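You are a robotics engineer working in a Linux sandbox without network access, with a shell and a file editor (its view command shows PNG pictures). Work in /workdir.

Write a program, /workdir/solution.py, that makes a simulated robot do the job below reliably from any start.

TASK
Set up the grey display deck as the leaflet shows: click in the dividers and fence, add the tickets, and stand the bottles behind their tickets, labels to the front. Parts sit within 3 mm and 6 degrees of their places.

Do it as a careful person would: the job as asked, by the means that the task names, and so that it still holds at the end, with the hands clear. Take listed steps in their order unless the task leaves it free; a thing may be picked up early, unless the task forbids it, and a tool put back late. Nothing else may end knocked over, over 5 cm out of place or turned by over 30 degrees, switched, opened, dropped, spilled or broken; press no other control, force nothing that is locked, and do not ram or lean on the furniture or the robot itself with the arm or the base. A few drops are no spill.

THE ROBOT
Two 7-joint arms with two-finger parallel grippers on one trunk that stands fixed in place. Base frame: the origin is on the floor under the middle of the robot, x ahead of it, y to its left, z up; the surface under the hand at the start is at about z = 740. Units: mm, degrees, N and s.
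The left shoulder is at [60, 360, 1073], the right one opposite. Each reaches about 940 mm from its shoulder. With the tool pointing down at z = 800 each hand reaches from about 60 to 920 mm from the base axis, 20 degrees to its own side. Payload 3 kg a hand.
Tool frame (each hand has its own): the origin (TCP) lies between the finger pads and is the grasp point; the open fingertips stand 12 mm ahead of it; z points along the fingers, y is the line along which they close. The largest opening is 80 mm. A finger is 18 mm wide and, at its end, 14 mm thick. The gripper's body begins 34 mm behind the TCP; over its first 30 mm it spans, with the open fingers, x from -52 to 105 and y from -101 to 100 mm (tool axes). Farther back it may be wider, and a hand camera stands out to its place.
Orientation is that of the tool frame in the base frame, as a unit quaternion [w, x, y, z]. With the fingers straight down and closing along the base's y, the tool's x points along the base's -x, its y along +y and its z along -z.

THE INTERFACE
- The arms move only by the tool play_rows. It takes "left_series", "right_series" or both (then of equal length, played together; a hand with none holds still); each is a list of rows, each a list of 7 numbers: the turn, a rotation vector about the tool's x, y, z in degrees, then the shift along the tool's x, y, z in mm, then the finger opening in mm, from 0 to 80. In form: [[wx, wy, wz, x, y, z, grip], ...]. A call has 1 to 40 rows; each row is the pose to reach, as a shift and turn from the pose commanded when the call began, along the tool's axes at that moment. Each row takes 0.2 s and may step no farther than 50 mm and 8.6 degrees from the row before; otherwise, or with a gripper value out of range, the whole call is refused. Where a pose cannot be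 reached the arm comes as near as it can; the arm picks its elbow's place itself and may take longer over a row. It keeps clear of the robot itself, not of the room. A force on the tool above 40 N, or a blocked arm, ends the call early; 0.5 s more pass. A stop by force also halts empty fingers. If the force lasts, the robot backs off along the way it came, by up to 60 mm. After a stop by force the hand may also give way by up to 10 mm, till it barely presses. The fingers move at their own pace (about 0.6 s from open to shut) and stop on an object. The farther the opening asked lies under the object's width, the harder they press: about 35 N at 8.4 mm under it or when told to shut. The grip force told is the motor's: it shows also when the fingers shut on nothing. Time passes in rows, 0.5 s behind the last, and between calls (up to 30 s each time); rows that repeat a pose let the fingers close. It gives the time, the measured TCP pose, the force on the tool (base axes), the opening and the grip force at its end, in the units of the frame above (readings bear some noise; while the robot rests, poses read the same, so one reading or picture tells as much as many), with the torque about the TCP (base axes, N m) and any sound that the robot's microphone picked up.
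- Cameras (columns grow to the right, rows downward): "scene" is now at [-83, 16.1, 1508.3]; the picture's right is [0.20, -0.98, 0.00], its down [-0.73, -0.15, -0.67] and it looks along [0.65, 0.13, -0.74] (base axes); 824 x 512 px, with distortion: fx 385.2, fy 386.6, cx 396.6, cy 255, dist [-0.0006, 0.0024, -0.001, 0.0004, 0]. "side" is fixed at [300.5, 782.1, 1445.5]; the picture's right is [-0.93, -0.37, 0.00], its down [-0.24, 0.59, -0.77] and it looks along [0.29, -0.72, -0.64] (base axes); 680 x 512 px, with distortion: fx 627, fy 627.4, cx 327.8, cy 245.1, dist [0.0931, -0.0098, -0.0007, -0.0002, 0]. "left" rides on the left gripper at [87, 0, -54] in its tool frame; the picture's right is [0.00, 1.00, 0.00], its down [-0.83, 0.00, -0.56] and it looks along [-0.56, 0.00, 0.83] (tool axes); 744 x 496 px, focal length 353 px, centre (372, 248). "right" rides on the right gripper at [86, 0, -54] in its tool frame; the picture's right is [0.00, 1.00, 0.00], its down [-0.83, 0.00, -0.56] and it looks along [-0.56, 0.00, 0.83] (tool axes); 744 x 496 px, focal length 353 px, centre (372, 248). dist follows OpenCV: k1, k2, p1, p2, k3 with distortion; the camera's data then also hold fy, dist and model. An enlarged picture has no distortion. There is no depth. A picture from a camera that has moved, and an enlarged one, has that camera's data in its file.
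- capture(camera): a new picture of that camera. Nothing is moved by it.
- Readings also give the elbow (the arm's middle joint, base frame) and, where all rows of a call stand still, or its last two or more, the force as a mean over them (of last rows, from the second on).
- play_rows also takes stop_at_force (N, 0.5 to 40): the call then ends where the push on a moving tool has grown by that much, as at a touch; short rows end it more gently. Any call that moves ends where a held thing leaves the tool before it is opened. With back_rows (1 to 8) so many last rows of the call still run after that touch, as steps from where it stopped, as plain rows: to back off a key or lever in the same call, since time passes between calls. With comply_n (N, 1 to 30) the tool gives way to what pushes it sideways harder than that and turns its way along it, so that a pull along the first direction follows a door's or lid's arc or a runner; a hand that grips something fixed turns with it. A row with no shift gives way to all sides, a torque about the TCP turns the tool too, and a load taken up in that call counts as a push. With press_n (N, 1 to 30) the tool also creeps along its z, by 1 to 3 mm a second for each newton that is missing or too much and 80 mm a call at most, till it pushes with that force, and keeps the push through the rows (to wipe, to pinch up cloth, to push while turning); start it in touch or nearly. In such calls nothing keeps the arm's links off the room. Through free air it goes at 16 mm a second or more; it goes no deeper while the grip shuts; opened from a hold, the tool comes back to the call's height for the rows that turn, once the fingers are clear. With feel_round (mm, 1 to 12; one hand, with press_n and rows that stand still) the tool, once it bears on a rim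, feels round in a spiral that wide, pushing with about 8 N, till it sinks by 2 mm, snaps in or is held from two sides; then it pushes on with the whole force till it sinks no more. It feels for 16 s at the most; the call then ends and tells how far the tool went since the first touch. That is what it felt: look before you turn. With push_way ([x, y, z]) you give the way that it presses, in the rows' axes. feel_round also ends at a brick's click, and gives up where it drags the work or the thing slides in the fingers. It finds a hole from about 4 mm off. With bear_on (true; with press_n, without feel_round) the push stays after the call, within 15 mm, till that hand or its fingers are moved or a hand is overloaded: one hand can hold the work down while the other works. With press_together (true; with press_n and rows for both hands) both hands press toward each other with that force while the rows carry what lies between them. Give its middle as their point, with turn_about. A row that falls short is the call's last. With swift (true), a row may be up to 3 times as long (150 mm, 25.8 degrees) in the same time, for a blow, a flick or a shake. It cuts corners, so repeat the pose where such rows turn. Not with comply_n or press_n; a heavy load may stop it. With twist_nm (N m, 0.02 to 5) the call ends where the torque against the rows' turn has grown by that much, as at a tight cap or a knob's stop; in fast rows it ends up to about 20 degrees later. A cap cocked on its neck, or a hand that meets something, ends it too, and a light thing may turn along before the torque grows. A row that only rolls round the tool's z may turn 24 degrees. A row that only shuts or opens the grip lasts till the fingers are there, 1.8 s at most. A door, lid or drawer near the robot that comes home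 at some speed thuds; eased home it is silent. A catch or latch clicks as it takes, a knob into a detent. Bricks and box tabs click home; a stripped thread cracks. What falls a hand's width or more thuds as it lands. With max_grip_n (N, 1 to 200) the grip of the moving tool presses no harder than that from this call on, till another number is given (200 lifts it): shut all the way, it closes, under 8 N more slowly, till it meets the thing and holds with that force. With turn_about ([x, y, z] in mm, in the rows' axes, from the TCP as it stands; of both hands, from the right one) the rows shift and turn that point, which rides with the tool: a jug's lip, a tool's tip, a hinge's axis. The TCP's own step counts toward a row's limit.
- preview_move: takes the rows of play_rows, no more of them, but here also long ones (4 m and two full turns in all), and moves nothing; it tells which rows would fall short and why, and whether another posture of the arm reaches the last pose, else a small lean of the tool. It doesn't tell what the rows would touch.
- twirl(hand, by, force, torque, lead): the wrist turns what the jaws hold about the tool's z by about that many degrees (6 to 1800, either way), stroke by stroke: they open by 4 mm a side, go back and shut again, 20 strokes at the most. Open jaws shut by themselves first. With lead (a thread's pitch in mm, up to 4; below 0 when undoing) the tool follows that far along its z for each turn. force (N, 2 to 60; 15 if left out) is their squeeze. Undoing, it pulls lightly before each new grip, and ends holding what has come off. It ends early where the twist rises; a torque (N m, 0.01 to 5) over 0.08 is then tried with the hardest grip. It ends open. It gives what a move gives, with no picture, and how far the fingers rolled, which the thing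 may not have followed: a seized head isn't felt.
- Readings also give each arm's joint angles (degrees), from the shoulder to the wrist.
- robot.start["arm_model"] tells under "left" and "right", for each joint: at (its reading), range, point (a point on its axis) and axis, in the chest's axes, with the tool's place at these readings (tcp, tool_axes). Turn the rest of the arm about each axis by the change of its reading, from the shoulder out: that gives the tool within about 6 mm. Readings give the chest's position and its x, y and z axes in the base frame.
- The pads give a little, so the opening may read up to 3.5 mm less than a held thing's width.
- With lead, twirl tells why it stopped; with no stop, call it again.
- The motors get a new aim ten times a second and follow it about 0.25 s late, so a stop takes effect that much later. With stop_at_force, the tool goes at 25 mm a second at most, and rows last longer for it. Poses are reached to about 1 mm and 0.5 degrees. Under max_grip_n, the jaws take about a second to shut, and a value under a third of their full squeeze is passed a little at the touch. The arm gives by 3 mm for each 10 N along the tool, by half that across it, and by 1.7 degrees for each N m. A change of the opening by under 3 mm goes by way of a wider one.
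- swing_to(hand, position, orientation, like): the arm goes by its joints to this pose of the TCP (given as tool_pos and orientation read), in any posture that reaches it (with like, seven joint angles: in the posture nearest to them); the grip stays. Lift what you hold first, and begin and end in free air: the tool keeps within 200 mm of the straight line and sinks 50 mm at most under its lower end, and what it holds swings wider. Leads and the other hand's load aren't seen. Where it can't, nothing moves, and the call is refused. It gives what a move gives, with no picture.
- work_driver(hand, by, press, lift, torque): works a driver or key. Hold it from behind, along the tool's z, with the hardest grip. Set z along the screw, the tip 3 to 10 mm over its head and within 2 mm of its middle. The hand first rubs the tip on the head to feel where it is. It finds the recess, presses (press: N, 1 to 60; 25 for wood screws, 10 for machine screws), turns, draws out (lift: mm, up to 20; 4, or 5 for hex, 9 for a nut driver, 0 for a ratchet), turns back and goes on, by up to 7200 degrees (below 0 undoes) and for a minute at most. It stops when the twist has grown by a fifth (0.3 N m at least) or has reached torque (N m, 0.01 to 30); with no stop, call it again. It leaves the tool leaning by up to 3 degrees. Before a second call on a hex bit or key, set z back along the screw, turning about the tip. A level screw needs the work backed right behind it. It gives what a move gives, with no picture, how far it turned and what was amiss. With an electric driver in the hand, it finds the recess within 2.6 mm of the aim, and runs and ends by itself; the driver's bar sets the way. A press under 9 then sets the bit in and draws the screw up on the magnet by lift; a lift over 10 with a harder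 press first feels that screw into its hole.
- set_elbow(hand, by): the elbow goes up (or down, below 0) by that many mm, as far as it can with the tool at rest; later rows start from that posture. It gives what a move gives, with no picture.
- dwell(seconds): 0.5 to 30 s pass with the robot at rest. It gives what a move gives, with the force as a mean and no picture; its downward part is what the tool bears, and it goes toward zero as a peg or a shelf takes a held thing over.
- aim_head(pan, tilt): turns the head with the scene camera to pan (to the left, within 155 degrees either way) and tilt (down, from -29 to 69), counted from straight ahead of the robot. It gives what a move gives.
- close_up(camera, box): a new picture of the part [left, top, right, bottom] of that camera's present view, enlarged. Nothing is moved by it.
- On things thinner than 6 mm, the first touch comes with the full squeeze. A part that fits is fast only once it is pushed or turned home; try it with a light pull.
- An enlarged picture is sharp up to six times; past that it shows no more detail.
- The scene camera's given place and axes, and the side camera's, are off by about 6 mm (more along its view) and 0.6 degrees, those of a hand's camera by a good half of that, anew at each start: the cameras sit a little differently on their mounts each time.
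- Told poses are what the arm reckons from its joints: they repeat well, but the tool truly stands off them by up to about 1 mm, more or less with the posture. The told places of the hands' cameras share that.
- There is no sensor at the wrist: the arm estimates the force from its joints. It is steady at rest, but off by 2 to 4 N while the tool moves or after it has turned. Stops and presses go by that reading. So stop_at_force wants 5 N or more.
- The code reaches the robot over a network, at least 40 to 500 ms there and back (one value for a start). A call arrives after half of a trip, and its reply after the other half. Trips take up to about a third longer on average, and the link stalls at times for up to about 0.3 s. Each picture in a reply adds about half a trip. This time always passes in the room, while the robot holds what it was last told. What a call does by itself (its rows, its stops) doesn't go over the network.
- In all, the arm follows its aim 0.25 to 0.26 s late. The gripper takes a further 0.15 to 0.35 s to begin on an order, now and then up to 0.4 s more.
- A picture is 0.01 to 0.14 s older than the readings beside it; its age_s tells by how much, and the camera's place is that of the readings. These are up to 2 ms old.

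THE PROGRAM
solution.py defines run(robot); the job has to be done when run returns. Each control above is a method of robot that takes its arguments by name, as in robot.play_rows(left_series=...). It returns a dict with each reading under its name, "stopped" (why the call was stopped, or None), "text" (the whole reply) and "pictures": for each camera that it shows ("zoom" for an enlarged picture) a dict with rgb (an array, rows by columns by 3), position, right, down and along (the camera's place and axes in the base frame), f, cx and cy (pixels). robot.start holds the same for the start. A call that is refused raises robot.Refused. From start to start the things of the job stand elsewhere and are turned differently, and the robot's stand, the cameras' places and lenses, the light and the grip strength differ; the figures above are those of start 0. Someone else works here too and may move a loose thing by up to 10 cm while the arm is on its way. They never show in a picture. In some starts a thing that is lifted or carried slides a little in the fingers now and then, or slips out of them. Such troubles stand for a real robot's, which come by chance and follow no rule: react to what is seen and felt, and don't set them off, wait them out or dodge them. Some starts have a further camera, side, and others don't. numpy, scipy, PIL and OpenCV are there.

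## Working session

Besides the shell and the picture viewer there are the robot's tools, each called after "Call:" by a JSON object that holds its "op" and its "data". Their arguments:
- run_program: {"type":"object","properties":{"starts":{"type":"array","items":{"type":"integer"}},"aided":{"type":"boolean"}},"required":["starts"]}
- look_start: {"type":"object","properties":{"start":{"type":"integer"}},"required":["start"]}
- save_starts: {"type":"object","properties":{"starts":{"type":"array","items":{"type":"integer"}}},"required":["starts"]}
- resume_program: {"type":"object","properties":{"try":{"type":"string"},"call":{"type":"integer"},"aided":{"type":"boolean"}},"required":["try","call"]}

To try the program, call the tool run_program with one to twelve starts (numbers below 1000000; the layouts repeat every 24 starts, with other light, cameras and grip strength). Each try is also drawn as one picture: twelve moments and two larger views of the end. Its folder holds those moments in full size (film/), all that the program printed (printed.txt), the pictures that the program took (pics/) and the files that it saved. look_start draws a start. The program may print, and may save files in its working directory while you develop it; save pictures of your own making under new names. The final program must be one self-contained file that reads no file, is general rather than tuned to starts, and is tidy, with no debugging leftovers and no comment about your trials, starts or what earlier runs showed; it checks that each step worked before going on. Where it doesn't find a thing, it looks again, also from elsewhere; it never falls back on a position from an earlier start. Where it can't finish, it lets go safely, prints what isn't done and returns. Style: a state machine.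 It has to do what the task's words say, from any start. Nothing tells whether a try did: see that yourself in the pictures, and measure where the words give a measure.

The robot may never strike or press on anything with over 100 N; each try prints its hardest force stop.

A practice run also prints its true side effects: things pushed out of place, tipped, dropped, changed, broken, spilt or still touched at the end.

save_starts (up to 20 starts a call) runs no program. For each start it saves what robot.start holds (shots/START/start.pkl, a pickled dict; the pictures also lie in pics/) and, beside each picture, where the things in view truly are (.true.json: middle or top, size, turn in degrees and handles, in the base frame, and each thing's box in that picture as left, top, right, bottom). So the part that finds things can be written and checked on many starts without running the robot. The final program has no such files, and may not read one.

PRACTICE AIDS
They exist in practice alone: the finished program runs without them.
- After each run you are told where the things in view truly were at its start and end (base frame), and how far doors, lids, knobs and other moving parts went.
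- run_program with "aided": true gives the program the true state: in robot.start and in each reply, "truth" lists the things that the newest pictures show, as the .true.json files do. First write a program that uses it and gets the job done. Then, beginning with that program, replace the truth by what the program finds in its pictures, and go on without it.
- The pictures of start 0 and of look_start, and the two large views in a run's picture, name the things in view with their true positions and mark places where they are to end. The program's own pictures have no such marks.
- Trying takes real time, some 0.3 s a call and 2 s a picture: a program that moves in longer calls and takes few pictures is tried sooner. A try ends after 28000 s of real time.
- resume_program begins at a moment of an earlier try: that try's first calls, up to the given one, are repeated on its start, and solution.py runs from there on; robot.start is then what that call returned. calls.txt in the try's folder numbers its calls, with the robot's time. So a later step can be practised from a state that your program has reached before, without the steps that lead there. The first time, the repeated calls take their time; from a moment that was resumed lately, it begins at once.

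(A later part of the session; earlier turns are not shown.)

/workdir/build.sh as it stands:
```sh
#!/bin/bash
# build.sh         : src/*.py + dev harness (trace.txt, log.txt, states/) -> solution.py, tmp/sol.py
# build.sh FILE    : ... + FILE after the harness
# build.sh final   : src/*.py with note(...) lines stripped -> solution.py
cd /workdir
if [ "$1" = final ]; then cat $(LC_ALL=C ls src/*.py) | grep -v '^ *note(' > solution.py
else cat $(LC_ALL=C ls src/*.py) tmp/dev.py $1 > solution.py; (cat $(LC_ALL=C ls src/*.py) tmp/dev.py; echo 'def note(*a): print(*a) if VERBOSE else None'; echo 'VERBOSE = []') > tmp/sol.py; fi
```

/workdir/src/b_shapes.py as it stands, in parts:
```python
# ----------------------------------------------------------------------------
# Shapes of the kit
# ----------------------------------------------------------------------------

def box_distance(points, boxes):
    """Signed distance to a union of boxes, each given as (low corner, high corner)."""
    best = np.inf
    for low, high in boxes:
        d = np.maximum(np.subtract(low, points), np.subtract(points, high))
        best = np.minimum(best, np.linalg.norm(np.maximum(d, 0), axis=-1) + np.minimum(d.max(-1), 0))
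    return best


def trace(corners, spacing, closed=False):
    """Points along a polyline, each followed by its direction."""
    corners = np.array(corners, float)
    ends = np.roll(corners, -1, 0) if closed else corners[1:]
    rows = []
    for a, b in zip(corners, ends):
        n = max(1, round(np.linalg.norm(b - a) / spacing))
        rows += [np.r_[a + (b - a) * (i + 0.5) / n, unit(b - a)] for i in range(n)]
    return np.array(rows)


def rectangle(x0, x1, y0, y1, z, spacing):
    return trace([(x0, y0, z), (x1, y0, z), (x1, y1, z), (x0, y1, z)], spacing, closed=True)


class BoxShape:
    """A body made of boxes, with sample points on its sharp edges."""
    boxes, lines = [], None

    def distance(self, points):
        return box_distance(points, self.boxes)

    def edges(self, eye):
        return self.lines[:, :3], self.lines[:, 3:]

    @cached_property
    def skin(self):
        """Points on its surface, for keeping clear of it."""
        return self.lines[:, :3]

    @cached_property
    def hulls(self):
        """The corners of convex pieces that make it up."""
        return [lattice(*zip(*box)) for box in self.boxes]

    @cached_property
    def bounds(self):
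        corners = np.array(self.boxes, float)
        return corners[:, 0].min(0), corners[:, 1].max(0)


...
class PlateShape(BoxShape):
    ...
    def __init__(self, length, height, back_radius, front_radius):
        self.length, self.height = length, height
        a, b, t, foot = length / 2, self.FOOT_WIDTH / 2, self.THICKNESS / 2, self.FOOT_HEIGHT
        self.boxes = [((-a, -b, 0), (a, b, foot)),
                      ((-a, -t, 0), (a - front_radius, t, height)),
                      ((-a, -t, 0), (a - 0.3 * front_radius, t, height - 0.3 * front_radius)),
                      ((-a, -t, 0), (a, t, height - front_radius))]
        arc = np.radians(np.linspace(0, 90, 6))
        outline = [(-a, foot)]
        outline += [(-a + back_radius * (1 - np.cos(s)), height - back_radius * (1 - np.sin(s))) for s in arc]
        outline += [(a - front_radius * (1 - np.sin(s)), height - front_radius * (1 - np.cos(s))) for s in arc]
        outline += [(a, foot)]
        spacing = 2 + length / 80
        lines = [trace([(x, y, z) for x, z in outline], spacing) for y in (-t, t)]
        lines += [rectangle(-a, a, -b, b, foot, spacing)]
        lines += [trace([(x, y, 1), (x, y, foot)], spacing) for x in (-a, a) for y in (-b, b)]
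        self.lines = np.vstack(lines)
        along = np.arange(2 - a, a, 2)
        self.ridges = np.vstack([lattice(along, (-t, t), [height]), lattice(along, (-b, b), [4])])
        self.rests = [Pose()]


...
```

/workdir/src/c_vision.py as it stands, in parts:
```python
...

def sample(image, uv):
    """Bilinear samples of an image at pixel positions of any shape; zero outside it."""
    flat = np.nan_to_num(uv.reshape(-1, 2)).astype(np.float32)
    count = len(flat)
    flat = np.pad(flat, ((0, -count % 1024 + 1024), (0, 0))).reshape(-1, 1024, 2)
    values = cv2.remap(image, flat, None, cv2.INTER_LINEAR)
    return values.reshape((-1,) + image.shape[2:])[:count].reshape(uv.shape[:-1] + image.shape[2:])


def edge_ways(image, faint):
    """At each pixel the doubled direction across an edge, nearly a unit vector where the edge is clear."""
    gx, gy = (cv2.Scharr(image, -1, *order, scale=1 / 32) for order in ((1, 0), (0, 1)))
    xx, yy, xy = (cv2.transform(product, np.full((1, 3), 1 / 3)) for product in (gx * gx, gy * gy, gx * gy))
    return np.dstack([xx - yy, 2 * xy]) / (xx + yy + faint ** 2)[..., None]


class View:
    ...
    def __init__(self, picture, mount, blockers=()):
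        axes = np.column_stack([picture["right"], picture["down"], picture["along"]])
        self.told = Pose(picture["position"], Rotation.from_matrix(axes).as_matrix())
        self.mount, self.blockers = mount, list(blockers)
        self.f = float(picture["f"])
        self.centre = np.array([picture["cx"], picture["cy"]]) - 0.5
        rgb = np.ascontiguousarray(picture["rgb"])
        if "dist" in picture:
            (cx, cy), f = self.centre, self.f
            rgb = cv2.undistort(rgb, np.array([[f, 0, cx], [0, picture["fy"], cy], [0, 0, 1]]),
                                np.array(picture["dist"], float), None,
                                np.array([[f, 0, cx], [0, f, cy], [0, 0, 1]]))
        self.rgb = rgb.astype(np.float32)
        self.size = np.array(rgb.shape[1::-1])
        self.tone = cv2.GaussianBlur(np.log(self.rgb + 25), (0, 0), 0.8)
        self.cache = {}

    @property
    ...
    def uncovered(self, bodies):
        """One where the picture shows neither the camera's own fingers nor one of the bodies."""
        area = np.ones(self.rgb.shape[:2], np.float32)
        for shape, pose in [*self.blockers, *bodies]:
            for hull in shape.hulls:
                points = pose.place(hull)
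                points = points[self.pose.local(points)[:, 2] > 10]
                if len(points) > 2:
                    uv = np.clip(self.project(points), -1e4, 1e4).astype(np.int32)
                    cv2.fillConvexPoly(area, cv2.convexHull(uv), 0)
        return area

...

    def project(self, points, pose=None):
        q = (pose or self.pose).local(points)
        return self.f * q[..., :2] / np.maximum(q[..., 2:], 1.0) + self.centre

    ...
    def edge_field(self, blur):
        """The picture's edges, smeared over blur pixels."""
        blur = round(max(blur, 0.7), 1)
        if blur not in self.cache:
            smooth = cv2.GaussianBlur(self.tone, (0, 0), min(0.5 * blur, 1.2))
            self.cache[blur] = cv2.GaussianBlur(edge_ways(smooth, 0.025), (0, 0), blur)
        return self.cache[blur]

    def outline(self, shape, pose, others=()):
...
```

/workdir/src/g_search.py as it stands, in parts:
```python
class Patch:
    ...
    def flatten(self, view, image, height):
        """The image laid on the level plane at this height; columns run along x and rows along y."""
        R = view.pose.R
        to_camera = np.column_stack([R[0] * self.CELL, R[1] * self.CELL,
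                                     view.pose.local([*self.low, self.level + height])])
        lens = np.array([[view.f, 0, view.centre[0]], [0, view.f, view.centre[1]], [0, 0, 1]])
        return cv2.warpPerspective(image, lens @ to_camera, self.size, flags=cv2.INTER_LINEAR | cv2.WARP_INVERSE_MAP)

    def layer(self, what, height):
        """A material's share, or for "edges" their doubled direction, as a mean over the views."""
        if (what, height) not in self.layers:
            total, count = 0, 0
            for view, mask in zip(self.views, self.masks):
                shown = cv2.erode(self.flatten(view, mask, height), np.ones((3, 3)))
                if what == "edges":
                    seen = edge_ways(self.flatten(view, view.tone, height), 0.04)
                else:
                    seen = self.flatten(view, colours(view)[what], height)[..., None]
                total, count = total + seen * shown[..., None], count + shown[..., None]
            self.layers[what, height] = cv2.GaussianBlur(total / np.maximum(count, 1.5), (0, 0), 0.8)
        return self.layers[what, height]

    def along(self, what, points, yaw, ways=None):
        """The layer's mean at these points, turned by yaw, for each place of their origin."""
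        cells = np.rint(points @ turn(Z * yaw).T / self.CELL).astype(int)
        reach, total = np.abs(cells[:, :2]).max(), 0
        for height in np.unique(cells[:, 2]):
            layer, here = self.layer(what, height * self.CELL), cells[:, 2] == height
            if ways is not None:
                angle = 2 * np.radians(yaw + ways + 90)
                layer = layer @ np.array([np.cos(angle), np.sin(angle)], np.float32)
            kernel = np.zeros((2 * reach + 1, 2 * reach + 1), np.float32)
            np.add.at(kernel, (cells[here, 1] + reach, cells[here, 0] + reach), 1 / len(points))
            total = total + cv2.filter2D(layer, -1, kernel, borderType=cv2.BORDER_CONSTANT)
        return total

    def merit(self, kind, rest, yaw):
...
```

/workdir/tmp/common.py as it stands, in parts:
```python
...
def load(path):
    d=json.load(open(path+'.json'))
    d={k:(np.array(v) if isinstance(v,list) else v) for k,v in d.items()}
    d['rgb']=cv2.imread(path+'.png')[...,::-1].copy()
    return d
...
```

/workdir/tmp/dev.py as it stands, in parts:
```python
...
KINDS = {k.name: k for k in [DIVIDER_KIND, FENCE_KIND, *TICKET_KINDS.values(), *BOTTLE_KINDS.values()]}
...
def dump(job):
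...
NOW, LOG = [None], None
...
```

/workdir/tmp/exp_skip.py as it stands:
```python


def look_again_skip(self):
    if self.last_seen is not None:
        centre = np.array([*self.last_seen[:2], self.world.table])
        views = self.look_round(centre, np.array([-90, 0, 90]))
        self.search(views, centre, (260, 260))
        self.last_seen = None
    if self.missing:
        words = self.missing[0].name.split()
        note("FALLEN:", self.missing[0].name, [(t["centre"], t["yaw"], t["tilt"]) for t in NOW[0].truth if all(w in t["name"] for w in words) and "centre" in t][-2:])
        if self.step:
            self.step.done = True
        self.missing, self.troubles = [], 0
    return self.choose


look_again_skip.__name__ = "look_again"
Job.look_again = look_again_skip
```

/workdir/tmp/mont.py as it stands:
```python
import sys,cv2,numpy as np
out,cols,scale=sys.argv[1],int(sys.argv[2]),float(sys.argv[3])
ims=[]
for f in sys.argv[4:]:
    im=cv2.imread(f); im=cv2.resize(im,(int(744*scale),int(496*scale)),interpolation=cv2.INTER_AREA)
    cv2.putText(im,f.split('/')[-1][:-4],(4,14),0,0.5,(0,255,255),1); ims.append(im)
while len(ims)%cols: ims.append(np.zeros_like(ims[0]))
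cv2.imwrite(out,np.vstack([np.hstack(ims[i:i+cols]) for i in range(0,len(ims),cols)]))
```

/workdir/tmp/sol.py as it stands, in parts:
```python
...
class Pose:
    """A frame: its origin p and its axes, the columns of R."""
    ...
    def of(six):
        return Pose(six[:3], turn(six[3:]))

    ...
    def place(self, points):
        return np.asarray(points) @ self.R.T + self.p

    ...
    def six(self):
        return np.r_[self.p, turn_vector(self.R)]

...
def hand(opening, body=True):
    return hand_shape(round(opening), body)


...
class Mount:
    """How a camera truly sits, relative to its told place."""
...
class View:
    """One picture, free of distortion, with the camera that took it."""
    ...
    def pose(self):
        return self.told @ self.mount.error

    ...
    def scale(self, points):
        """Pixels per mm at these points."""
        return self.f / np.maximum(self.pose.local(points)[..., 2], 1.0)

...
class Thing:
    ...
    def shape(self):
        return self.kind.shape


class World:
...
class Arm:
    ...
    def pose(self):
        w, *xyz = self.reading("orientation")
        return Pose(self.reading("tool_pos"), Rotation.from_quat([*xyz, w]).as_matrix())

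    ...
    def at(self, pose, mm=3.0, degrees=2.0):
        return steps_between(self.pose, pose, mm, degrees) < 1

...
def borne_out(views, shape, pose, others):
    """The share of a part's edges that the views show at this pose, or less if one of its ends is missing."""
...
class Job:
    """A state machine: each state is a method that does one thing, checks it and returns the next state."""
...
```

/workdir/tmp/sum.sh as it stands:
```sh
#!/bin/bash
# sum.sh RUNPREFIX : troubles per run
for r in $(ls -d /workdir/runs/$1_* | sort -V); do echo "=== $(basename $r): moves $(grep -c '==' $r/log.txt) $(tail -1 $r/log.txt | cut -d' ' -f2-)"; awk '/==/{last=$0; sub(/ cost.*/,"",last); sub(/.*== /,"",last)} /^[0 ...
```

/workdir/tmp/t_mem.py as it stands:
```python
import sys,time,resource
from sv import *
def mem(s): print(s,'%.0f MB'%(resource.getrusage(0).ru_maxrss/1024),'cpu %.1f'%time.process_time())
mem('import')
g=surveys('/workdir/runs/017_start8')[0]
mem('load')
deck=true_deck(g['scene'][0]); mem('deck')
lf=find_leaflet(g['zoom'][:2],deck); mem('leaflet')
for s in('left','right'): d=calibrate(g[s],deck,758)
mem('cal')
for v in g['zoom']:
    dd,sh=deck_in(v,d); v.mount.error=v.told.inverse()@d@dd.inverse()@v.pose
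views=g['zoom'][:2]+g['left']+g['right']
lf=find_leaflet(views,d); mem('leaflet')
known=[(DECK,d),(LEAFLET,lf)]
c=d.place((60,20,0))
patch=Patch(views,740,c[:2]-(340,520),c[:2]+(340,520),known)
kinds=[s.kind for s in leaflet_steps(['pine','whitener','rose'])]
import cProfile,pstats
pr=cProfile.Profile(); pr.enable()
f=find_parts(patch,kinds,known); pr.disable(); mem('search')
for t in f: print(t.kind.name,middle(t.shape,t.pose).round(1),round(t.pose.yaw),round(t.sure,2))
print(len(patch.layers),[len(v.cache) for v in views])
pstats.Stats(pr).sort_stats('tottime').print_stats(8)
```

```bash
cd /workdir && python3 - <<'E'
import re
def sub(path,old,new,count=1):
    s=open(path).read(); assert old in s,(path,old); open(path,'w').write(s.replace(old,new,count))
c='src/c_vision.py'
sub(c,'''    return values.reshape((-1,) + image.shape[2:])[:count].reshape(uv.shape[:-1] + image.shape[2:])
''','''    return unpacked(values.reshape((-1,) + image.shape[2:])[:count].reshape(uv.shape[:-1] + image.shape[2:]))
''')
sub(c,'''def sample(image, uv):''','''def unpacked(values):
    """Shares from 0 to 1 are stored as bytes."""
    return values * np.float32(1 / 255) if values.dtype == np.uint8 else values


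def sample(image, uv):''')
sub(c,'''        self.rgb = rgb.astype(np.float32)
        self.size = np.array(rgb.shape[1::-1])
        self.tone = cv2.GaussianBlur(np.log(self.rgb + 25), (0, 0), 0.8)
        self.cache = {}
''','''        self.rgb, self.size = rgb, np.array(rgb.shape[1::-1])
        self.tone = cv2.GaussianBlur(np.log(rgb + np.float32(25)), (0, 0), 0.8)
        self.fields = {}
''')
sub(c,'area = np.ones(self.rgb.shape[:2], np.float32)','area = np.full(self.rgb.shape[:2], 255, np.uint8)')
sub(c,'''    def project(self, points''','''    @cached_property
    def colours(self):
        return materials(self.rgb)

    def project(self, points''')
sub(c,'''        blur = round(max(blur, 0.7), 1)
        if blur not in self.cache:
            smooth = cv2.GaussianBlur(self.tone, (0, 0), min(0.5 * blur, 1.2))
            self.cache[blur] = cv2.GaussianBlur(edge_ways(smooth, 0.025), (0, 0), blur)
        return self.cache[blur]
''','''        blur = 0.7 * 1.4 ** round(np.log(max(blur / 0.7, 1)) / np.log(1.4))
        if blur not in self.fields:
            smooth = cv2.GaussianBlur(self.tone, (0, 0), min(0.5 * blur, 1.2))
            self.fields = dict(list(self.fields.items())[-1:])
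            self.fields[blur] = cv2.GaussianBlur(edge_ways(smooth, 0.025), (0, 0), blur)
        return self.fields[blur]
''')
open('src/cc_colours.py','w').write('''# ----------------------------------------------------------------------------
# Colours
# ----------------------------------------------------------------------------

def ramp(value, zero, one):
    return np.clip((value - zero) / (one - zero), 0, 1)


def materials(rgb):
    """How much each pixel looks like each material of the kit."""
    log = np.log(cv2.GaussianBlur(rgb.astype(np.float32), (0, 0), 0.9) + 8)
    a, b, light = log[..., 0] - log[..., 1], log[..., 2] - log[..., 1], log.max(2)
    hue, strength = np.degrees(np.arctan2(b, a)), np.hypot(a, b)
    wood = (np.abs(hue + 55) < 30) & (strength > 0.1) & (strength < 0.55) & (light > 4.2)
    wood_hue, wood_light = (np.median(hue[wood]), np.median(light[wood])) if wood.sum() > 500 else (-55, 5.0)
    light = light - wood_light

    def near(centre, width):
        return ramp(np.abs(180 - np.abs(hue - centre)), 170 - width, 180 - width)
    shares = {
        "table": near(wood_hue, 14) * ramp(strength, 0.03, 0.07) * ramp(light, -1.3, -1.0),
        "slate": near(135, 30) * ramp(strength, 0.06, 0.14) * ramp(strength, 0.7, 0.5),
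        "blue": near(130, 25) * ramp(strength, 0.1, 0.3),
        "green": near(-160, 30) * ramp(strength, 0.1, 0.22),
        "pink": near(15, 25) * ramp(strength, 0.1, 0.2) * ramp(strength, 0.95, 0.75) * ramp(light, -1.0, -0.7),
        "red": near(0, 12) * ramp(strength, 0.45, 0.75),
        "brown": near(-15, 25) * ramp(light, -0.45, -0.75),
        "khaki": ramp(wood_hue - hue, 6, 14) * near(wood_hue - 25, 18) * ramp(strength, 0.08, 0.16)
        * ramp(strength, 0.9, 0.7),
        "cream": near(-70, 20) * ramp(strength, 0.05, 0.12) * ramp(light, -0.3, 0.0),
        "yellow": near(-83, 12) * ramp(strength, 0.35, 0.6),
        "white": ramp(strength, 0.17, 0.09) * ramp(light, -0.7, -0.4),
        "black": ramp(light, -0.5, -0.9) * ramp(strength, 0.35, 0.2),
    }
    return {name: (255 * share).astype(np.uint8) for name, share in shares.items()}


def colour_share(views, material, points):
    """How much the points look like the material, as a mean over the views that show them."""
    total, count = np.zeros(points.shape[:-1]), np.zeros(points.shape[:-1])
    for view in views:
        uv = view.project(points)
        shown = sample(view.open_area, uv)
        total += shown * sample(view.colours[material], uv)
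        count += shown
    return total / np.maximum(count, 0.7)


''')
g='src/g_search.py'
sub(g,'''        return cv2.warpPerspective(image, lens @ to_camera, self.size, flags=cv2.INTER_LINEAR | cv2.WARP_INVERSE_MAP)
''','''        flags = cv2.INTER_LINEAR | cv2.WARP_INVERSE_MAP
        return unpacked(cv2.warpPerspective(image, lens @ to_camera, self.size, flags=flags))
''')
sub(g,'colours(view)[what]','view.colours[what]')
sub(g,'''        reach, total = np.abs(cells[:, :2]).max(), 0
''','''        reach, total = int(np.abs(cells[:, :2]).max()), np.zeros(self.size[::-1], np.float32)
''')
sub(g,'''                layer = layer @ np.array([np.cos(angle), np.sin(angle)], np.float32)
            kernel = np.zeros((2 * reach + 1, 2 * reach + 1), np.float32)
            np.add.at(kernel, (cells[here, 1] + reach, cells[here, 0] + reach), 1 / len(points))
            total = total + cv2.filter2D(layer, -1, kernel, borderType=cv2.BORDER_CONSTANT)
        return total
''','''                layer = cv2.transform(layer, np.array([[np.cos(angle), np.sin(angle)]]))
            layer = cv2.copyMakeBorder(layer, reach, reach, reach, reach, cv2.BORDER_CONSTANT)
            for column, row in cells[here, :2] + reach:
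                total += layer[row:row + self.size[1], column:column + self.size[0]]
        return total / len(points)
''')
sub('src/b_shapes.py','along = np.arange(2 - a, a, 2)','along = np.linspace(2 - a, a - 2, 16)')
E
grep -n "colours(\|\.cache" src/*.py; ./build.sh; cd tmp && python3 t_mem.py 2>&1 | cut -c1-150 | grep -v '^$'
```

```text
src/c_vision.py:72:    def colours(self):
import 80 MB cpu 0.7
load 181 MB cpu 1.1
deck 222 MB cpu 1.9
leaflet 233 MB cpu 2.2
cal 267 MB cpu 7.7
leaflet 321 MB cpu 11.6
search 437 MB cpu 24.4
whitener bottle [675.3 313.9 762.9] -91 1.0
whitener bottle [488.9 -63.6 762.8] 149 1.0
pine bottle [666.5 235.3 761.7] -86 1.0
pine bottle [655.9 416.1 762.3] 73 1.0
rose bottle [808.2 386.6 762.9] -10 1.0
rose ticket [616.7 157.1 760.1] 125 1.45
whitener ticket [582.  -67.4 759.4] -75 1.98
fence [ 762.5 -224.   756.7] 9 1.0
pine ticket [591.7  85.9 759.2] -67 1.12
rose bottle [801.  226.8 811.3] -85 1.0
divider [ 694.9 -109.1  770.2] 159 3.85
divider [ 777.  -161.   769.5] -178 4.7
Traceback (most recent call last):
  File "/workdir/tmp/t_mem.py", line 23, in <module>
    print(len(patch.layers),[len(v.cache) for v in views])
                                 ^^^^^^^
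AttributeError: 'View' object has no attribute 'cache'
```

```bash
cd /workdir && ./build.sh tmp/exp_skip.py
```

```text
(no output)
```

Call:
{"op": "run_program", "data": {"starts": [5,6,7,8,9,10], "aided": true}}

```text
start 5: the program ran to its end; ended at 942 s after 528 calls; force stops 0; side effects: none; picture: runs/018_start5/film.png
truly, at the start (base frame, mm): pine price ticket middle [572.0, 95.0, 759.0], turned -37.0 degrees; small pine disinfectant bottle middle [634.0, 285.0, 762.0], turned -92.0 degrees; small pine disinfectant bottle middle [696.0, 470.0, 763.0], turned -81.0 degrees; whitener price ticket middle [656.0, -86.0, 759.0], turned -77.0 degrees; small fabric whitener bottle middle [676.0, 363.0, 762.0], turned -91.0 degrees; small fabric whitener bottle middle [557.0, -141.0, 762.0], turned 158.0 degrees; rose price ticket middle [570.0, 176.0, 759.0], turned 20.0 degrees; small rose floor cleaner bottle middle [897.0, 426.0, 763.0], turned -159.0 degrees; small rose floor cleaner bottle middle [802.0, 293.0, 811.0], turned 41.0 degrees; lane divider middle [768.0, -68.0, 769.0], turned -79.0 degrees; lane divider middle [752.0, -118.0, 769.0], turned -88.0 degrees; front fence middle [828.0, -199.0, 756.0], turned -7.0 degrees
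truly, at the end (base frame, mm): pine price ticket middle [651.0, 171.0, 769.0], turned -90.0 degrees; small pine disinfectant bottle middle [722.0, 170.0, 829.0], turned -90.0 degrees; small pine disinfectant bottle middle [778.0, 169.0, 829.0], turned -92.0 degrees; whitener price ticket middle [679.0, -43.0, 744.0], turned -78.0 degrees; small fabric whitener bottle middle [777.0, 99.0, 829.0], turned -89.0 degrees; small fabric whitener bottle middle [720.0, 100.0, 829.0], turned -89.0 degrees; rose price ticket middle [651.0, 29.0, 769.0], turned -90.0 degrees; small rose floor cleaner bottle middle [721.0, 29.0, 829.0], turned -89.0 degrees; small rose floor cleaner bottle middle [779.0, 29.0, 829.0], turned -90.0 degrees; lane divider middle [755.0, 65.0, 779.0], turned -90.0 degrees; lane divider middle [755.0, 135.0, 779.0], turned -90.0 degrees; front fence middle [680.0, 100.0, 766.0], turned 90.0 degrees; offer peg middle [610.0, 608.0, 752.0], turned 90.0 degrees
The display is set up.

start 6: the program ran to its end; ended at 733 s after 451 calls; force stops 0; side effects: none; picture: runs/018_start6/film.png
truly, at the start (base frame, mm): pine price ticket middle [565.0, 93.0, 759.0], turned -117.0 degrees; small pine disinfectant bottle middle [681.0, 293.0, 762.0], turned -89.0 degrees; small pine disinfectant bottle middle [683.0, 446.0, 763.0], turned -89.0 degrees; whitener price ticket middle [563.0, -5.0, 759.0], turned -81.0 degrees; small fabric whitener bottle middle [675.0, 364.0, 762.0], turned -91.0 degrees; small fabric whitener bottle middle [564.0, -147.0, 762.0], turned -179.0 degrees; rose price ticket middle [514.0, 100.0, 759.0], turned -66.0 degrees; small rose floor cleaner bottle middle [825.0, 419.0, 763.0], turned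 -172.0 degrees; small rose floor cleaner bottle middle [807.0, 286.0, 811.0], turned 45.0 degrees; lane divider middle [732.0, -61.0, 769.0], turned -91.0 degrees; lane divider middle [779.0, -123.0, 769.0], turned -73.0 degrees; front fence middle [841.0, -201.0, 756.0], turned 12.0 degrees
truly, at the end (base frame, mm): pine price ticket middle [651.0, 171.0, 769.0], turned -90.0 degrees; small pine disinfectant bottle middle [721.0, 171.0, 829.0], turned -90.0 degrees; small pine disinfectant bottle middle [779.0, 171.0, 829.0], turned -90.0 degrees; whitener price ticket middle [651.0, 100.0, 769.0], turned -90.0 degrees; small fabric whitener bottle middle [722.0, 100.0, 829.0], turned -90.0 degrees; small fabric whitener bottle middle [778.0, 100.0, 829.0], turned -90.0 degrees; rose price ticket middle [651.0, 30.0, 769.0], turned -90.0 degrees; small rose floor cleaner bottle middle [722.0, 30.0, 829.0], turned -90.0 degrees; small rose floor cleaner bottle middle [779.0, 29.0, 829.0], turned -91.0 degrees; lane divider middle [754.0, 136.0, 779.0], turned -90.0 degrees; lane divider middle [754.0, 65.0, 779.0], turned -90.0 degrees; front fence middle [680.0, 100.0, 766.0], turned 90.0 degrees; offer peg middle [610.0, 608.0, 752.0], turned 90.0 degrees
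The display is set up.

start 7: the program ran to its end; ended at 785 s after 498 calls; force stops 0; side effects: none; picture: runs/018_start7/film.png
truly, at the start (base frame, mm): pine price ticket middle [559.0, 40.0, 759.0], turned -72.0 degrees; small pine disinfectant bottle middle [681.0, 293.0, 762.0], turned -89.0 degrees; small pine disinfectant bottle middle [655.0, 450.0, 763.0], turned -97.0 degrees; whitener price ticket middle [600.0, 80.0, 759.0], turned -81.0 degrees; small fabric whitener bottle middle [675.0, 364.0, 762.0], turned -91.0 degrees; small fabric whitener bottle middle [546.0, -117.0, 762.0], turned 162.0 degrees; rose price ticket middle [555.0, 170.0, 759.0], turned 140.0 degrees; small rose floor cleaner bottle middle [893.0, 424.0, 763.0], turned -156.0 degrees; small rose floor cleaner bottle middle [803.0, 283.0, 811.0], turned 44.0 degrees; lane divider middle [776.0, -72.0, 769.0], turned -102.0 degrees; lane divider middle [722.0, -115.0, 769.0], turned -92.0 degrees; front fence middle [762.0, -189.0, 756.0], turned 20.0 degrees; thumb nut middle [730.0, 543.0, 747.0], turned 90.0 degrees; offer peg middle [610.0, 608.0, 752.0], turned 90.0 degrees; offer peg middle [670.0, 608.0, 752.0], turned 90.0 degrees
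truly, at the end (base frame, mm): pine price ticket middle [651.0, 171.0, 769.0], turned -90.0 degrees; small pine disinfectant bottle middle [722.0, 171.0, 829.0], turned -90.0 degrees; small pine disinfectant bottle middle [778.0, 171.0, 829.0], turned -89.0 degrees; whitener price ticket middle [651.0, 100.0, 769.0], turned -90.0 degrees; small fabric whitener bottle middle [720.0, 100.0, 829.0], turned -89.0 degrees; small fabric whitener bottle middle [779.0, 100.0, 829.0], turned -90.0 degrees; rose price ticket middle [651.0, 30.0, 769.0], turned -90.0 degrees; small rose floor cleaner bottle middle [720.0, 29.0, 829.0], turned -90.0 degrees; small rose floor cleaner bottle middle [779.0, 29.0, 829.0], turned -90.0 degrees; lane divider middle [754.0, 136.0, 779.0], turned -90.0 degrees; lane divider middle [754.0, 65.0, 779.0], turned -90.0 degrees; front fence middle [680.0, 100.0, 766.0], turned 90.0 degrees; offer peg middle [610.0, 608.0, 752.0], turned 90.0 degrees
The display is set up.

start 8: the program ran to its end; ended at 293 s after 167 calls; force stops 0; side effects: none; picture: runs/018_start8/film.png
truly, at the start (base frame, mm): pine price ticket middle [592.0, 86.0, 759.0], turned -67.0 degrees; small pine disinfectant bottle middle [668.0, 234.0, 762.0], turned -86.0 degrees; small pine disinfectant bottle middle [656.0, 413.0, 763.0], turned -105.0 degrees; whitener price ticket middle [583.0, -68.0, 759.0], turned -74.0 degrees; small fabric whitener bottle middle [676.0, 314.0, 762.0], turned -91.0 degrees; small fabric whitener bottle middle [490.0, -64.0, 762.0], turned 148.0 degrees; rose price ticket middle [617.0, 157.0, 759.0], turned 125.0 degrees; small rose floor cleaner bottle middle [807.0, 385.0, 763.0], turned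 170.0 degrees; small rose floor cleaner bottle middle [801.0, 226.0, 811.0], turned 49.0 degrees; lane divider middle [696.0, -109.0, 769.0], turned -111.0 degrees; lane divider middle [778.0, -161.0, 769.0], turned -88.0 degrees; front fence middle [763.0, -224.0, 756.0], turned 9.0 degrees; offer peg middle [610.0, 558.0, 752.0], turned 90.0 degrees; thumb nut middle [730.0, 493.0, 747.0], turned 90.0 degrees; offer peg middle [670.0, 558.0, 752.0], turned 90.0 degrees
truly, at the end (base frame, mm): pine price ticket middle [592.0, 86.0, 759.0], turned -67.0 degrees; small pine disinfectant bottle middle [668.0, 234.0, 762.0], turned -86.0 degrees; small pine disinfectant bottle middle [656.0, 413.0, 763.0], turned -105.0 degrees; whitener price ticket middle [583.0, -68.0, 759.0], turned -74.0 degrees; small fabric whitener bottle middle [676.0, 314.0, 762.0], turned -91.0 degrees; small fabric whitener bottle middle [490.0, -64.0, 762.0], turned 148.0 degrees; rose price ticket middle [617.0, 157.0, 759.0], turned 125.0 degrees; small rose floor cleaner bottle middle [807.0, 385.0, 763.0], turned 170.0 degrees; small rose floor cleaner bottle middle [801.0, 226.0, 811.0], turned 49.0 degrees; lane divider middle [754.0, 15.0, 779.0], turned -90.0 degrees; lane divider middle [741.0, 92.0, 762.0], turned 28.0 degrees; front fence middle [680.0, 60.0, 770.0], turned 90.0 degrees; offer peg middle [610.0, 558.0, 752.0], turned 90.0 degrees; drink mix name block middle [610.0, 645.0, 756.0], turned -85.0 degrees
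Not done: the fence, the pine ticket, the whitener ticket, the rose ticket, the back pine bottle, the back whitener bottle, the back rose bottle, the front pine bottle, the front whitener bottle, the front rose bottle

start 9: the program ran to its end; ended at 750 s after 476 calls; force stops 0; side effects: none; picture: runs/018_start9/film.png
truly, at the start (base frame, mm): pine price ticket middle [546.0, 42.0, 759.0], turned -98.0 degrees; small pine disinfectant bottle middle [625.0, 236.0, 762.0], turned -94.0 degrees; small pine disinfectant bottle middle [586.0, 417.0, 763.0], turned -88.0 degrees; whitener price ticket middle [560.0, -19.0, 759.0], turned 149.0 degrees; small fabric whitener bottle middle [636.0, 325.0, 762.0], turned -84.0 degrees; small fabric whitener bottle middle [490.0, -144.0, 762.0], turned 151.0 degrees; rose price ticket middle [563.0, 137.0, 759.0], turned 136.0 degrees; small rose floor cleaner bottle middle [832.0, 358.0, 763.0], turned 178.0 degrees; small rose floor cleaner bottle middle [755.0, 235.0, 811.0], turned 40.0 degrees; lane divider middle [677.0, -113.0, 769.0], turned -90.0 degrees; lane divider middle [690.0, -171.0, 769.0], turned -109.0 degrees; front fence middle [610.0, -253.0, 756.0], turned -2.0 degrees; thumb nut middle [680.0, 493.0, 747.0], turned 90.0 degrees
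truly, at the end (base frame, mm): pine price ticket middle [601.0, 121.0, 769.0], turned -90.0 degrees; small pine disinfectant bottle middle [671.0, 121.0, 829.0], turned -89.0 degrees; small pine disinfectant bottle middle [728.0, 121.0, 829.0], turned -89.0 degrees; whitener price ticket middle [601.0, 51.0, 769.0], turned -90.0 degrees; small fabric whitener bottle middle [729.0, 51.0, 829.0], turned -90.0 degrees; small fabric whitener bottle middle [672.0, 51.0, 829.0], turned -89.0 degrees; rose price ticket middle [601.0, -20.0, 769.0], turned -90.0 degrees; small rose floor cleaner bottle middle [671.0, -19.0, 829.0], turned -90.0 degrees; small rose floor cleaner bottle middle [728.0, -21.0, 829.0], turned -91.0 degrees; lane divider middle [704.0, 86.0, 779.0], turned -90.0 degrees; lane divider middle [704.0, 15.0, 779.0], turned -90.0 degrees; front fence middle [630.0, 50.0, 766.0], turned 90.0 degrees; offer peg middle [560.0, 558.0, 752.0], turned 90.0 degrees; drink mix name block middle [560.0, 645.0, 756.0], turned -85.0 degrees; offer peg middle [620.0, 558.0, 752.0], turned 90.0 degrees
The display is set up.

start 10: the program ran to its end; ended at 790 s after 517 calls; force stops 0; side effects: none; picture: runs/018_start10/film.png
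truly, at the start (base frame, mm): pine price ticket middle [590.0, -76.0, 759.0], turned -65.0 degrees; small pine disinfectant bottle middle [681.0, 143.0, 762.0], turned -89.0 degrees; small pine disinfectant bottle middle [668.0, 315.0, 763.0], turned -92.0 degrees; whitener price ticket middle [595.0, -149.0, 759.0], turned -104.0 degrees; small fabric whitener bottle middle [682.0, 222.0, 762.0], turned -97.0 degrees; small fabric whitener bottle middle [511.0, -159.0, 762.0], turned -174.0 degrees; rose price ticket middle [554.0, 1.0, 759.0], turned -161.0 degrees; small rose floor cleaner bottle middle [900.0, 261.0, 763.0], turned 169.0 degrees; small rose floor cleaner bottle middle [806.0, 151.0, 811.0], turned 42.0 degrees; lane divider middle [689.0, -218.0, 769.0], turned -114.0 degrees; lane divider middle [751.0, -287.0, 769.0], turned -91.0 degrees; front fence middle [703.0, -321.0, 756.0], turned 3.0 degrees
truly, at the end (base frame, mm): pine price ticket middle [651.0, 21.0, 769.0], turned -90.0 degrees; small pine disinfectant bottle middle [722.0, 20.0, 829.0], turned -91.0 degrees; small pine disinfectant bottle middle [778.0, 20.0, 829.0], turned -89.0 degrees; whitener price ticket middle [651.0, -49.0, 769.0], turned -90.0 degrees; small fabric whitener bottle middle [721.0, -51.0, 829.0], turned -91.0 degrees; small fabric whitener bottle middle [778.0, -48.0, 829.0], turned -90.0 degrees; rose price ticket middle [651.0, -120.0, 769.0], turned -90.0 degrees; small rose floor cleaner bottle middle [722.0, -122.0, 829.0], turned -89.0 degrees; small rose floor cleaner bottle middle [779.0, -121.0, 829.0], turned -91.0 degrees; lane divider middle [755.0, -85.0, 779.0], turned -90.0 degrees; lane divider middle [755.0, -14.0, 779.0], turned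 -90.0 degrees; front fence middle [680.0, -50.0, 766.0], turned 90.0 degrees; drink mix name block middle [610.0, 545.0, 756.0], turned -85.0 degrees; offer peg middle [610.0, 458.0, 752.0], turned 90.0 degrees
The display is set up.
```

```bash
cd /workdir; tmp/sum.sh 018; grep -h FALLEN runs/018_*/log.txt | cut -c1-200
```

```text
=== 018_start5: moves 19 942s END real 778 s cpu 81 s
   81 163s take: the divider slipped out of the fingers  <the left divider left>
   211 380s carry: the left arm was stopped: stopped in row 11 (left hand): the held thing left the tool; the commanded pose is now t  <the whitener ticket left>
=== 018_start6: moves 17 733s END real 666 s cpu 82 s
=== 018_start7: moves 18 785s END real 686 s cpu 82 s
=== 018_start8: moves 4 293s END real 303 s cpu 44 s
   81 139s carry: the right arm was stopped: stopped in row 1 (right hand): the held thing left the tool; the commanded pose is now t  <the left divider right>
   101 177s take: the fence slipped out of the fingers  <the fence right>
   132 240s insert: the fence did not go into its slot  <the fence right>
   146 263s insert: the fence did not go into its slot  <the fence right>
   161 284s insert: the fence did not go into its slot  <the fence right>
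=== 018_start9: moves 17 750s END real 698 s cpu 89 s
=== 018_start10: moves 19 790s END real 734 s cpu 92 s
   96 161s approach: the fence is not where it was  <the fence right>
221 400s FALLEN: whitener ticket [([679.0, -43.0, 744.0], -78.0, 98)]
93 163s FALLEN: divider [([754.0, 15.0, 779.0], -90.0, 0), ([738.0, 122.0, 762.0], 89.0, 95)]
```

```bash
cd /workdir
for r in 014_start3 016_start4 018_start5 018_start8; do echo $r; grep -n "left the tool\|slipped" runs/$r/log.txt | cut -c1-60; ls runs/$r/states | sort -n | tr '\n' ' '; echo; done; ls runs/016_start4/pics/*.png | sed 's/.*\///' | tr '\n' ' ' | cut -c280-; echo; ls runs/018_start8/pics/*.png | sed 's/.*\///' | tr '\n' ' ' | cut -c280-;  grep -n "capture\|close_up" runs/018_start8/trace.txt | cut -d: -f2 | cut -d' ' -f1,5 | tr '\n' ',' 
```

```text
014_start3
20:52 129s carry: the left arm was stopped: stopped in row 1
43.pkl 
016_start4
39:84 205s align: the left arm was stopped: stopped in row 1
44.pkl 69.pkl 
018_start5
36:81 163s take: the divider slipped out of the fingers
104:211 380s carry: the left arm was stopped: stopped in row
46.pkl 72.pkl 94.pkl 121.pkl 146.pkl 177.pkl 203.pkl 221.pkl 247.pkl 262.pkl 299.pkl 315.pkl 353.pkl 367.pkl 417.pkl 433.pkl 471.pkl 485.pkl 500.pkl 526.pkl 
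018_start8
39:81 139s carry: the right arm was stopped: stopped in row 
45:101 177s take: the fence slipped out of the fingers
44.pkl 68.pkl 93.pkl 112.pkl 
ng 060_right.png 062_right.png 068_right.png 069_zoom.png 074_right.png 075_zoom.png 084_right.png 085_zoom.png 091_left.png 093_left.png 099_left.png 100_zoom.png 107_left.png 110_left.png 112_left.png 114_zoom.png 118_left.png 120_left.png 122_left.png 125_zoom.png 128_left.png 130_left.png 133_left.png 135_zoom.png 138_right.png 140_right.png 142_right.png 146_zoom.png 

ng 058_right.png 060_right.png 066_right.png 067_zoom.png 073_right.png 074_zoom.png 082_right.png 083_zoom.png 086_right.png 088_right.png 094_right.png 095_zoom.png 106_left.png 108_left.png 110_left.png 113_zoom.png 116_right.png 119_right.png 127_right.png 129_right.png 131_right.png 135_zoom.png 137_right.png 139_right.png 145_right.png 146_zoom.png 150_right.png 151_zoom.png 161_right.png 162_zoom.png 166_right.png 167_zoom.png 177_right.png 178_zoom.png 182_right.png 183_zoom.png 
3 scene,4 scene,5 scene,8 right,10 right,12 right,14 right,16 right,19 right,23 left,26 left,28 left,30 left,32 left,35 left,43 scene,44 scene,46 right,48 right,53 right,54 scene,59 right,60 scene,67 right,68 scene,70 right,72 right,77 right,78 scene,87 left,89 left,91 left,93 scene,96 right,98 right,105 right,107 right,109 right,112 scene,114 right,116 right,121 right,122 scene,126 right,127 scene,135 right,136 scene,140 right,141 scene,149 right,150 scene,154 right,155 scene,
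```

```bash
cd /workdir && ls runs/018_start5/pics/*.png | sed 's/.*\///' | awk -F_ '$1>240 && $1<290' | tr '\n' ' '; ls runs/014_start3/pics/*.png | sed 's/.*\///' | awk -F_ '$1>60 && $1<90' | tr '\n' ' '; A=runs/016_start4/pics; B=runs/018_start8/pics; python3 tmp/mont.py tmp/m1.png 4 0.62 $A/107_left.png $A/110_left.png $A/112_left.png $A/114_zoom.png $B/106_left.png $B/108_left.png $B/110_left.png $B/113_zoom.png $B/145_right.png $B/146_zoom.png $B/150_right.png $B/151_zoom.png
```

```text
242_left.png 251_left.png 253_left.png 255_left.png 257_zoom.png 261_left.png 263_left.png 269_left.png 270_zoom.png 275_left.png 276_zoom.png 284_left.png 285_zoom.png 289_left.png 061_left.png 071_left.png 073_left.png 076_left.png 079_zoom.png 083_left.png 085_left.png 088_left.png 
```

View /workdir/tmp/m1.png

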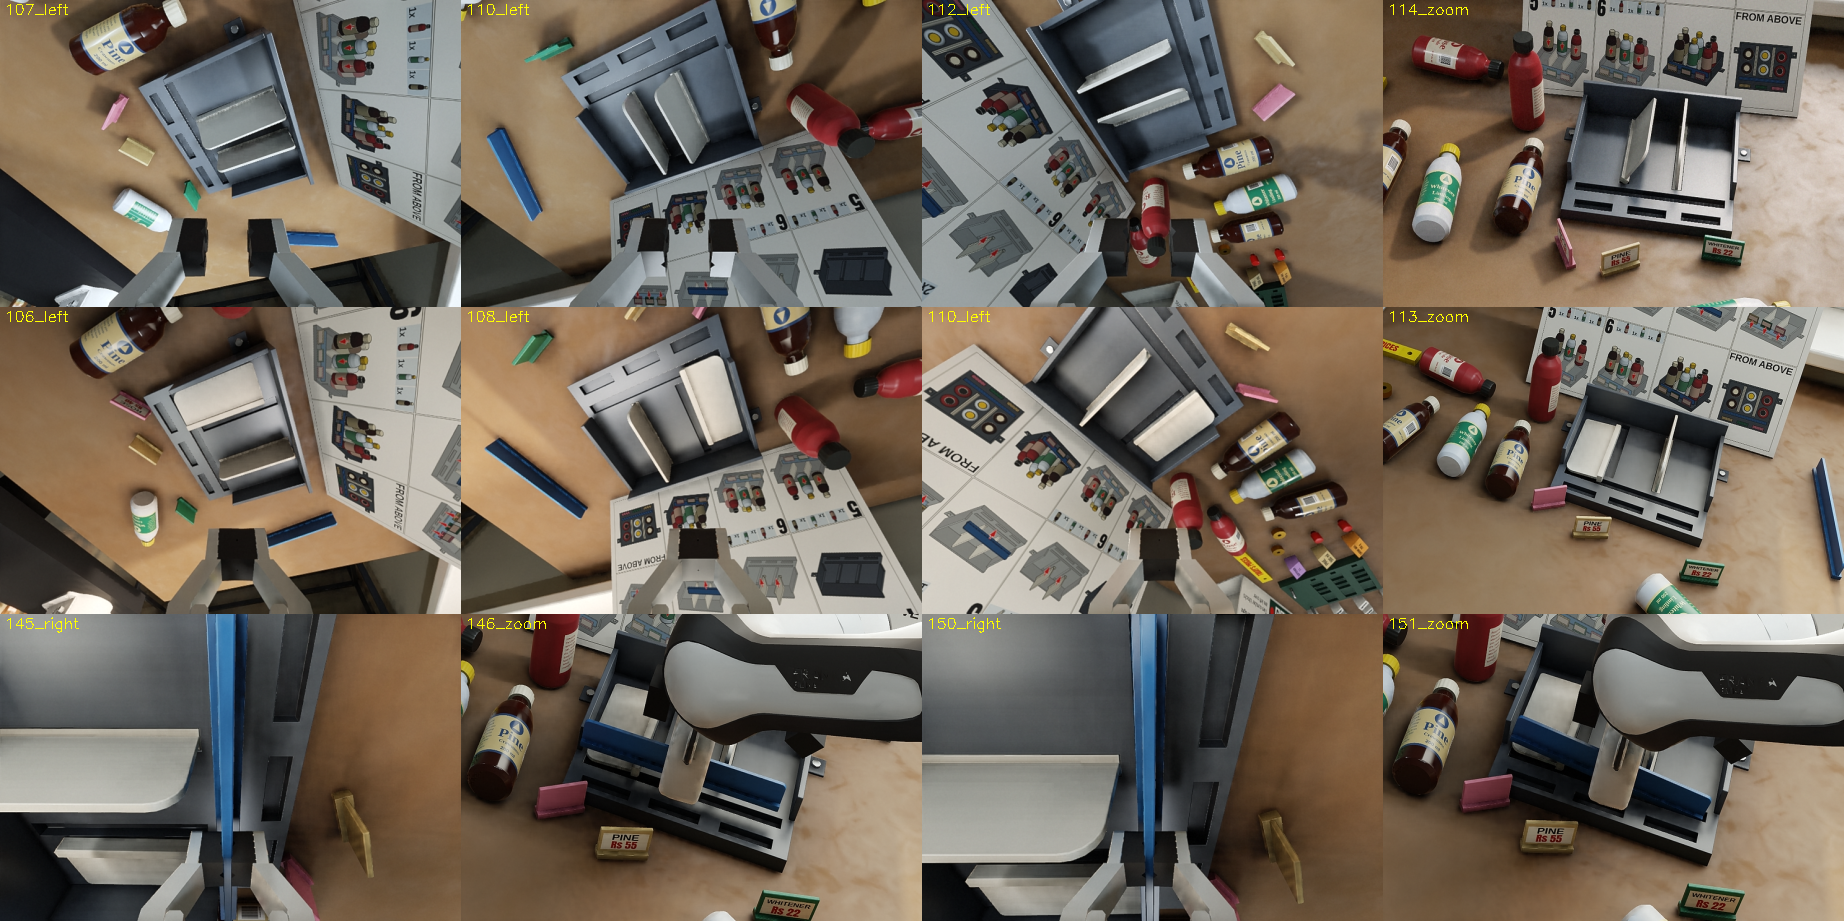

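```bash
cd /workdir && mkdir -p tmp/cases && cat >> tmp/dev.py <<'E'


def save_case(job, views, centre, path):
    w = job.world
    pickle.dump(dict(views=[dict(rgb=v.rgb, pose=v.pose.six(), f=v.f, centre=v.centre,
                                 blockers=[(s.boxes[-1][1][1] * -2, p.six()) for s, p in v.blockers]) for v in views],
                     table=w.table, deck=w.deck.six(), leaflet=w.leaflet.six(), centre=centre,
                     things=[(t.kind.name, t.pose.six(), t in w.placed) for t in w.loose + w.placed],
                     missing=[k.name for k in job.missing], truth=list(NOW[0].truth) if NOW[0] else []), open(path, "wb"))


plain_look_round = Job.look_round


def look_round_and_save(self, centre, *a, **k):
    views = plain_look_round(self, centre, *a, **k)
    os.makedirs("cases", exist_ok=True)
    save_case(self, views, centre, f"cases/{NOW[0].count}.pkl")
    return views


Job.look_round = look_round_and_save
E
./build.sh; cat > tmp/mk_cases.py <<'E'
from sv import *
import types
for run,state,pics,gap,lost,truth in [
 ('014_start3',43,['071_left','073_left','076_left','079_zoom'],18,'divider',None),
 ('016_start4',69,['107_left','110_left','112_left','114_zoom'],18,'divider',90),
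 ('018_start5',203,['251_left','253_left','255_left','257_zoom'],18,'whitener ticket',221),
 ('018_start8',68,['106_left','108_left','110_left','113_zoom'],0,'divider',93)]:
    st=pickle.load(open(f'/workdir/runs/{run}/states/{state}.pkl','rb'))
    mounts=dict(zip(('zoom','left','right'),[Mount(Pose.of(m)) for m in st['mounts']]))
    views=[view(f'/workdir/runs/{run}/pics/{p}',mounts[p[4:]],gap) for p in pics]
    w=World(st['table']); w.deck,w.leaflet=Pose.of(st['deck']),Pose.of(st['leaflet'])
    things=[Thing(KINDS[n],Pose(p,R),s) for n,p,R,s in st['things']]
    w.loose,w.placed=things[:st['n_loose']],things[st['n_loose']:]
    line=[l for l in open(f'/workdir/runs/{run}/log.txt') if l.startswith(f'{state} ') and '==' in l][0]
    cands=[t for t in w.loose if t.kind.name==lost]
    t=min(cands,key=lambda t:borne_out(views,t.shape,t.pose,[])) if run!='014_start3' else max(cands,key=lambda t:t.pose.p[1])
    w.loose.remove(t)
    job=types.SimpleNamespace(world=w,missing=[t.kind])
    tr=[]
    if truth:
        T=pickle.load(open(f'/workdir/runs/{run}/truths.pkl','rb')); tr=T[max(k for k in T if k<=truth)]
    sol.NOW[0]=types.SimpleNamespace(truth=tr)
    centre=w.deck.place((100,0,-18)) if lost=='divider' else np.array([650,-30,740.])
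    save_case(job,views,centre,f'/workdir/tmp/cases/{run}.pkl')
    print(run,[(x['centre'],x['yaw'],x['tilt']) for x in tr if lost.split()[-1] in x['name']])
E
cat > tmp/cs.py <<'E'
from sv import *
def load_case(path):
    c=pickle.load(open(path,'rb')); views=[]
    for d in c['views']:
        p=Pose.of(d['pose'])
        v=View(dict(rgb=d['rgb'],position=p.p,right=p.R[:,0],down=p.R[:,1],along=p.R[:,2],f=d['f'],cx=d['centre'][0]+.5,cy=d['centre'][1]+.5),Mount(),[(hand(g,False),Pose.of(s)) for g,s in d['blockers']])
        views.append(v)
    w=World(c['table']); w.deck,w.leaflet=Pose.of(c['deck']),Pose.of(c['leaflet'])
    for n,s,placed in c['things']: (w.placed if placed else w.loose).append(Thing(KINDS[n],Pose.of(s)))
    return c,views,w
def crop(view,im,point,half=110):
    u,v=view.project(point); r=int(half*view.scale(point)); im=cv2.copyMakeBorder(im,r+400,r+400,r+400,r+400,cv2.BORDER_CONSTANT)
    u,v=int(np.clip(u,-390,view.size[0]+390))+400,int(np.clip(v,-390,view.size[1]+390))+400
    return cv2.resize(im[v:v+2*r,u:u+2*r],(300,300),interpolation=cv2.INTER_AREA)
E
cd tmp && python3 mk_cases.py && cat > t_col.py <<'E'
from cs import *
rows=[]
for f in sorted(glob.glob('/workdir/tmp/cases/*.pkl')):
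    c,views,w=load_case(f); k=KINDS[c['missing'][0]]
    rows.append(np.hstack([crop(v,im,c['centre']+Z*25,130) for v in views[::2]+views[3:] for im in (v.rgb[...,::-1].copy(),cv2.cvtColor(v.colours[k.paints[0][0]],cv2.COLOR_GRAY2BGR))]))
cv2.imwrite('m1.png',np.vstack(rows))
E
python3 t_col.py
```

```text
014_start3 []
016_start4 [([705.0, 15.0, 779.0], -90.0, 0), ([704.0, 73.0, 781.0], -92.0, 31)]
018_start5 [([651.0, 171.0, 769.0], -90.0, 0), ([679.0, -43.0, 744.0], -78.0, 98), ([651.0, 29.0, 769.0], -90.0, 0)]
018_start8 [([754.0, 15.0, 779.0], -90.0, 0), ([738.0, 122.0, 762.0], 89.0, 95)]
```

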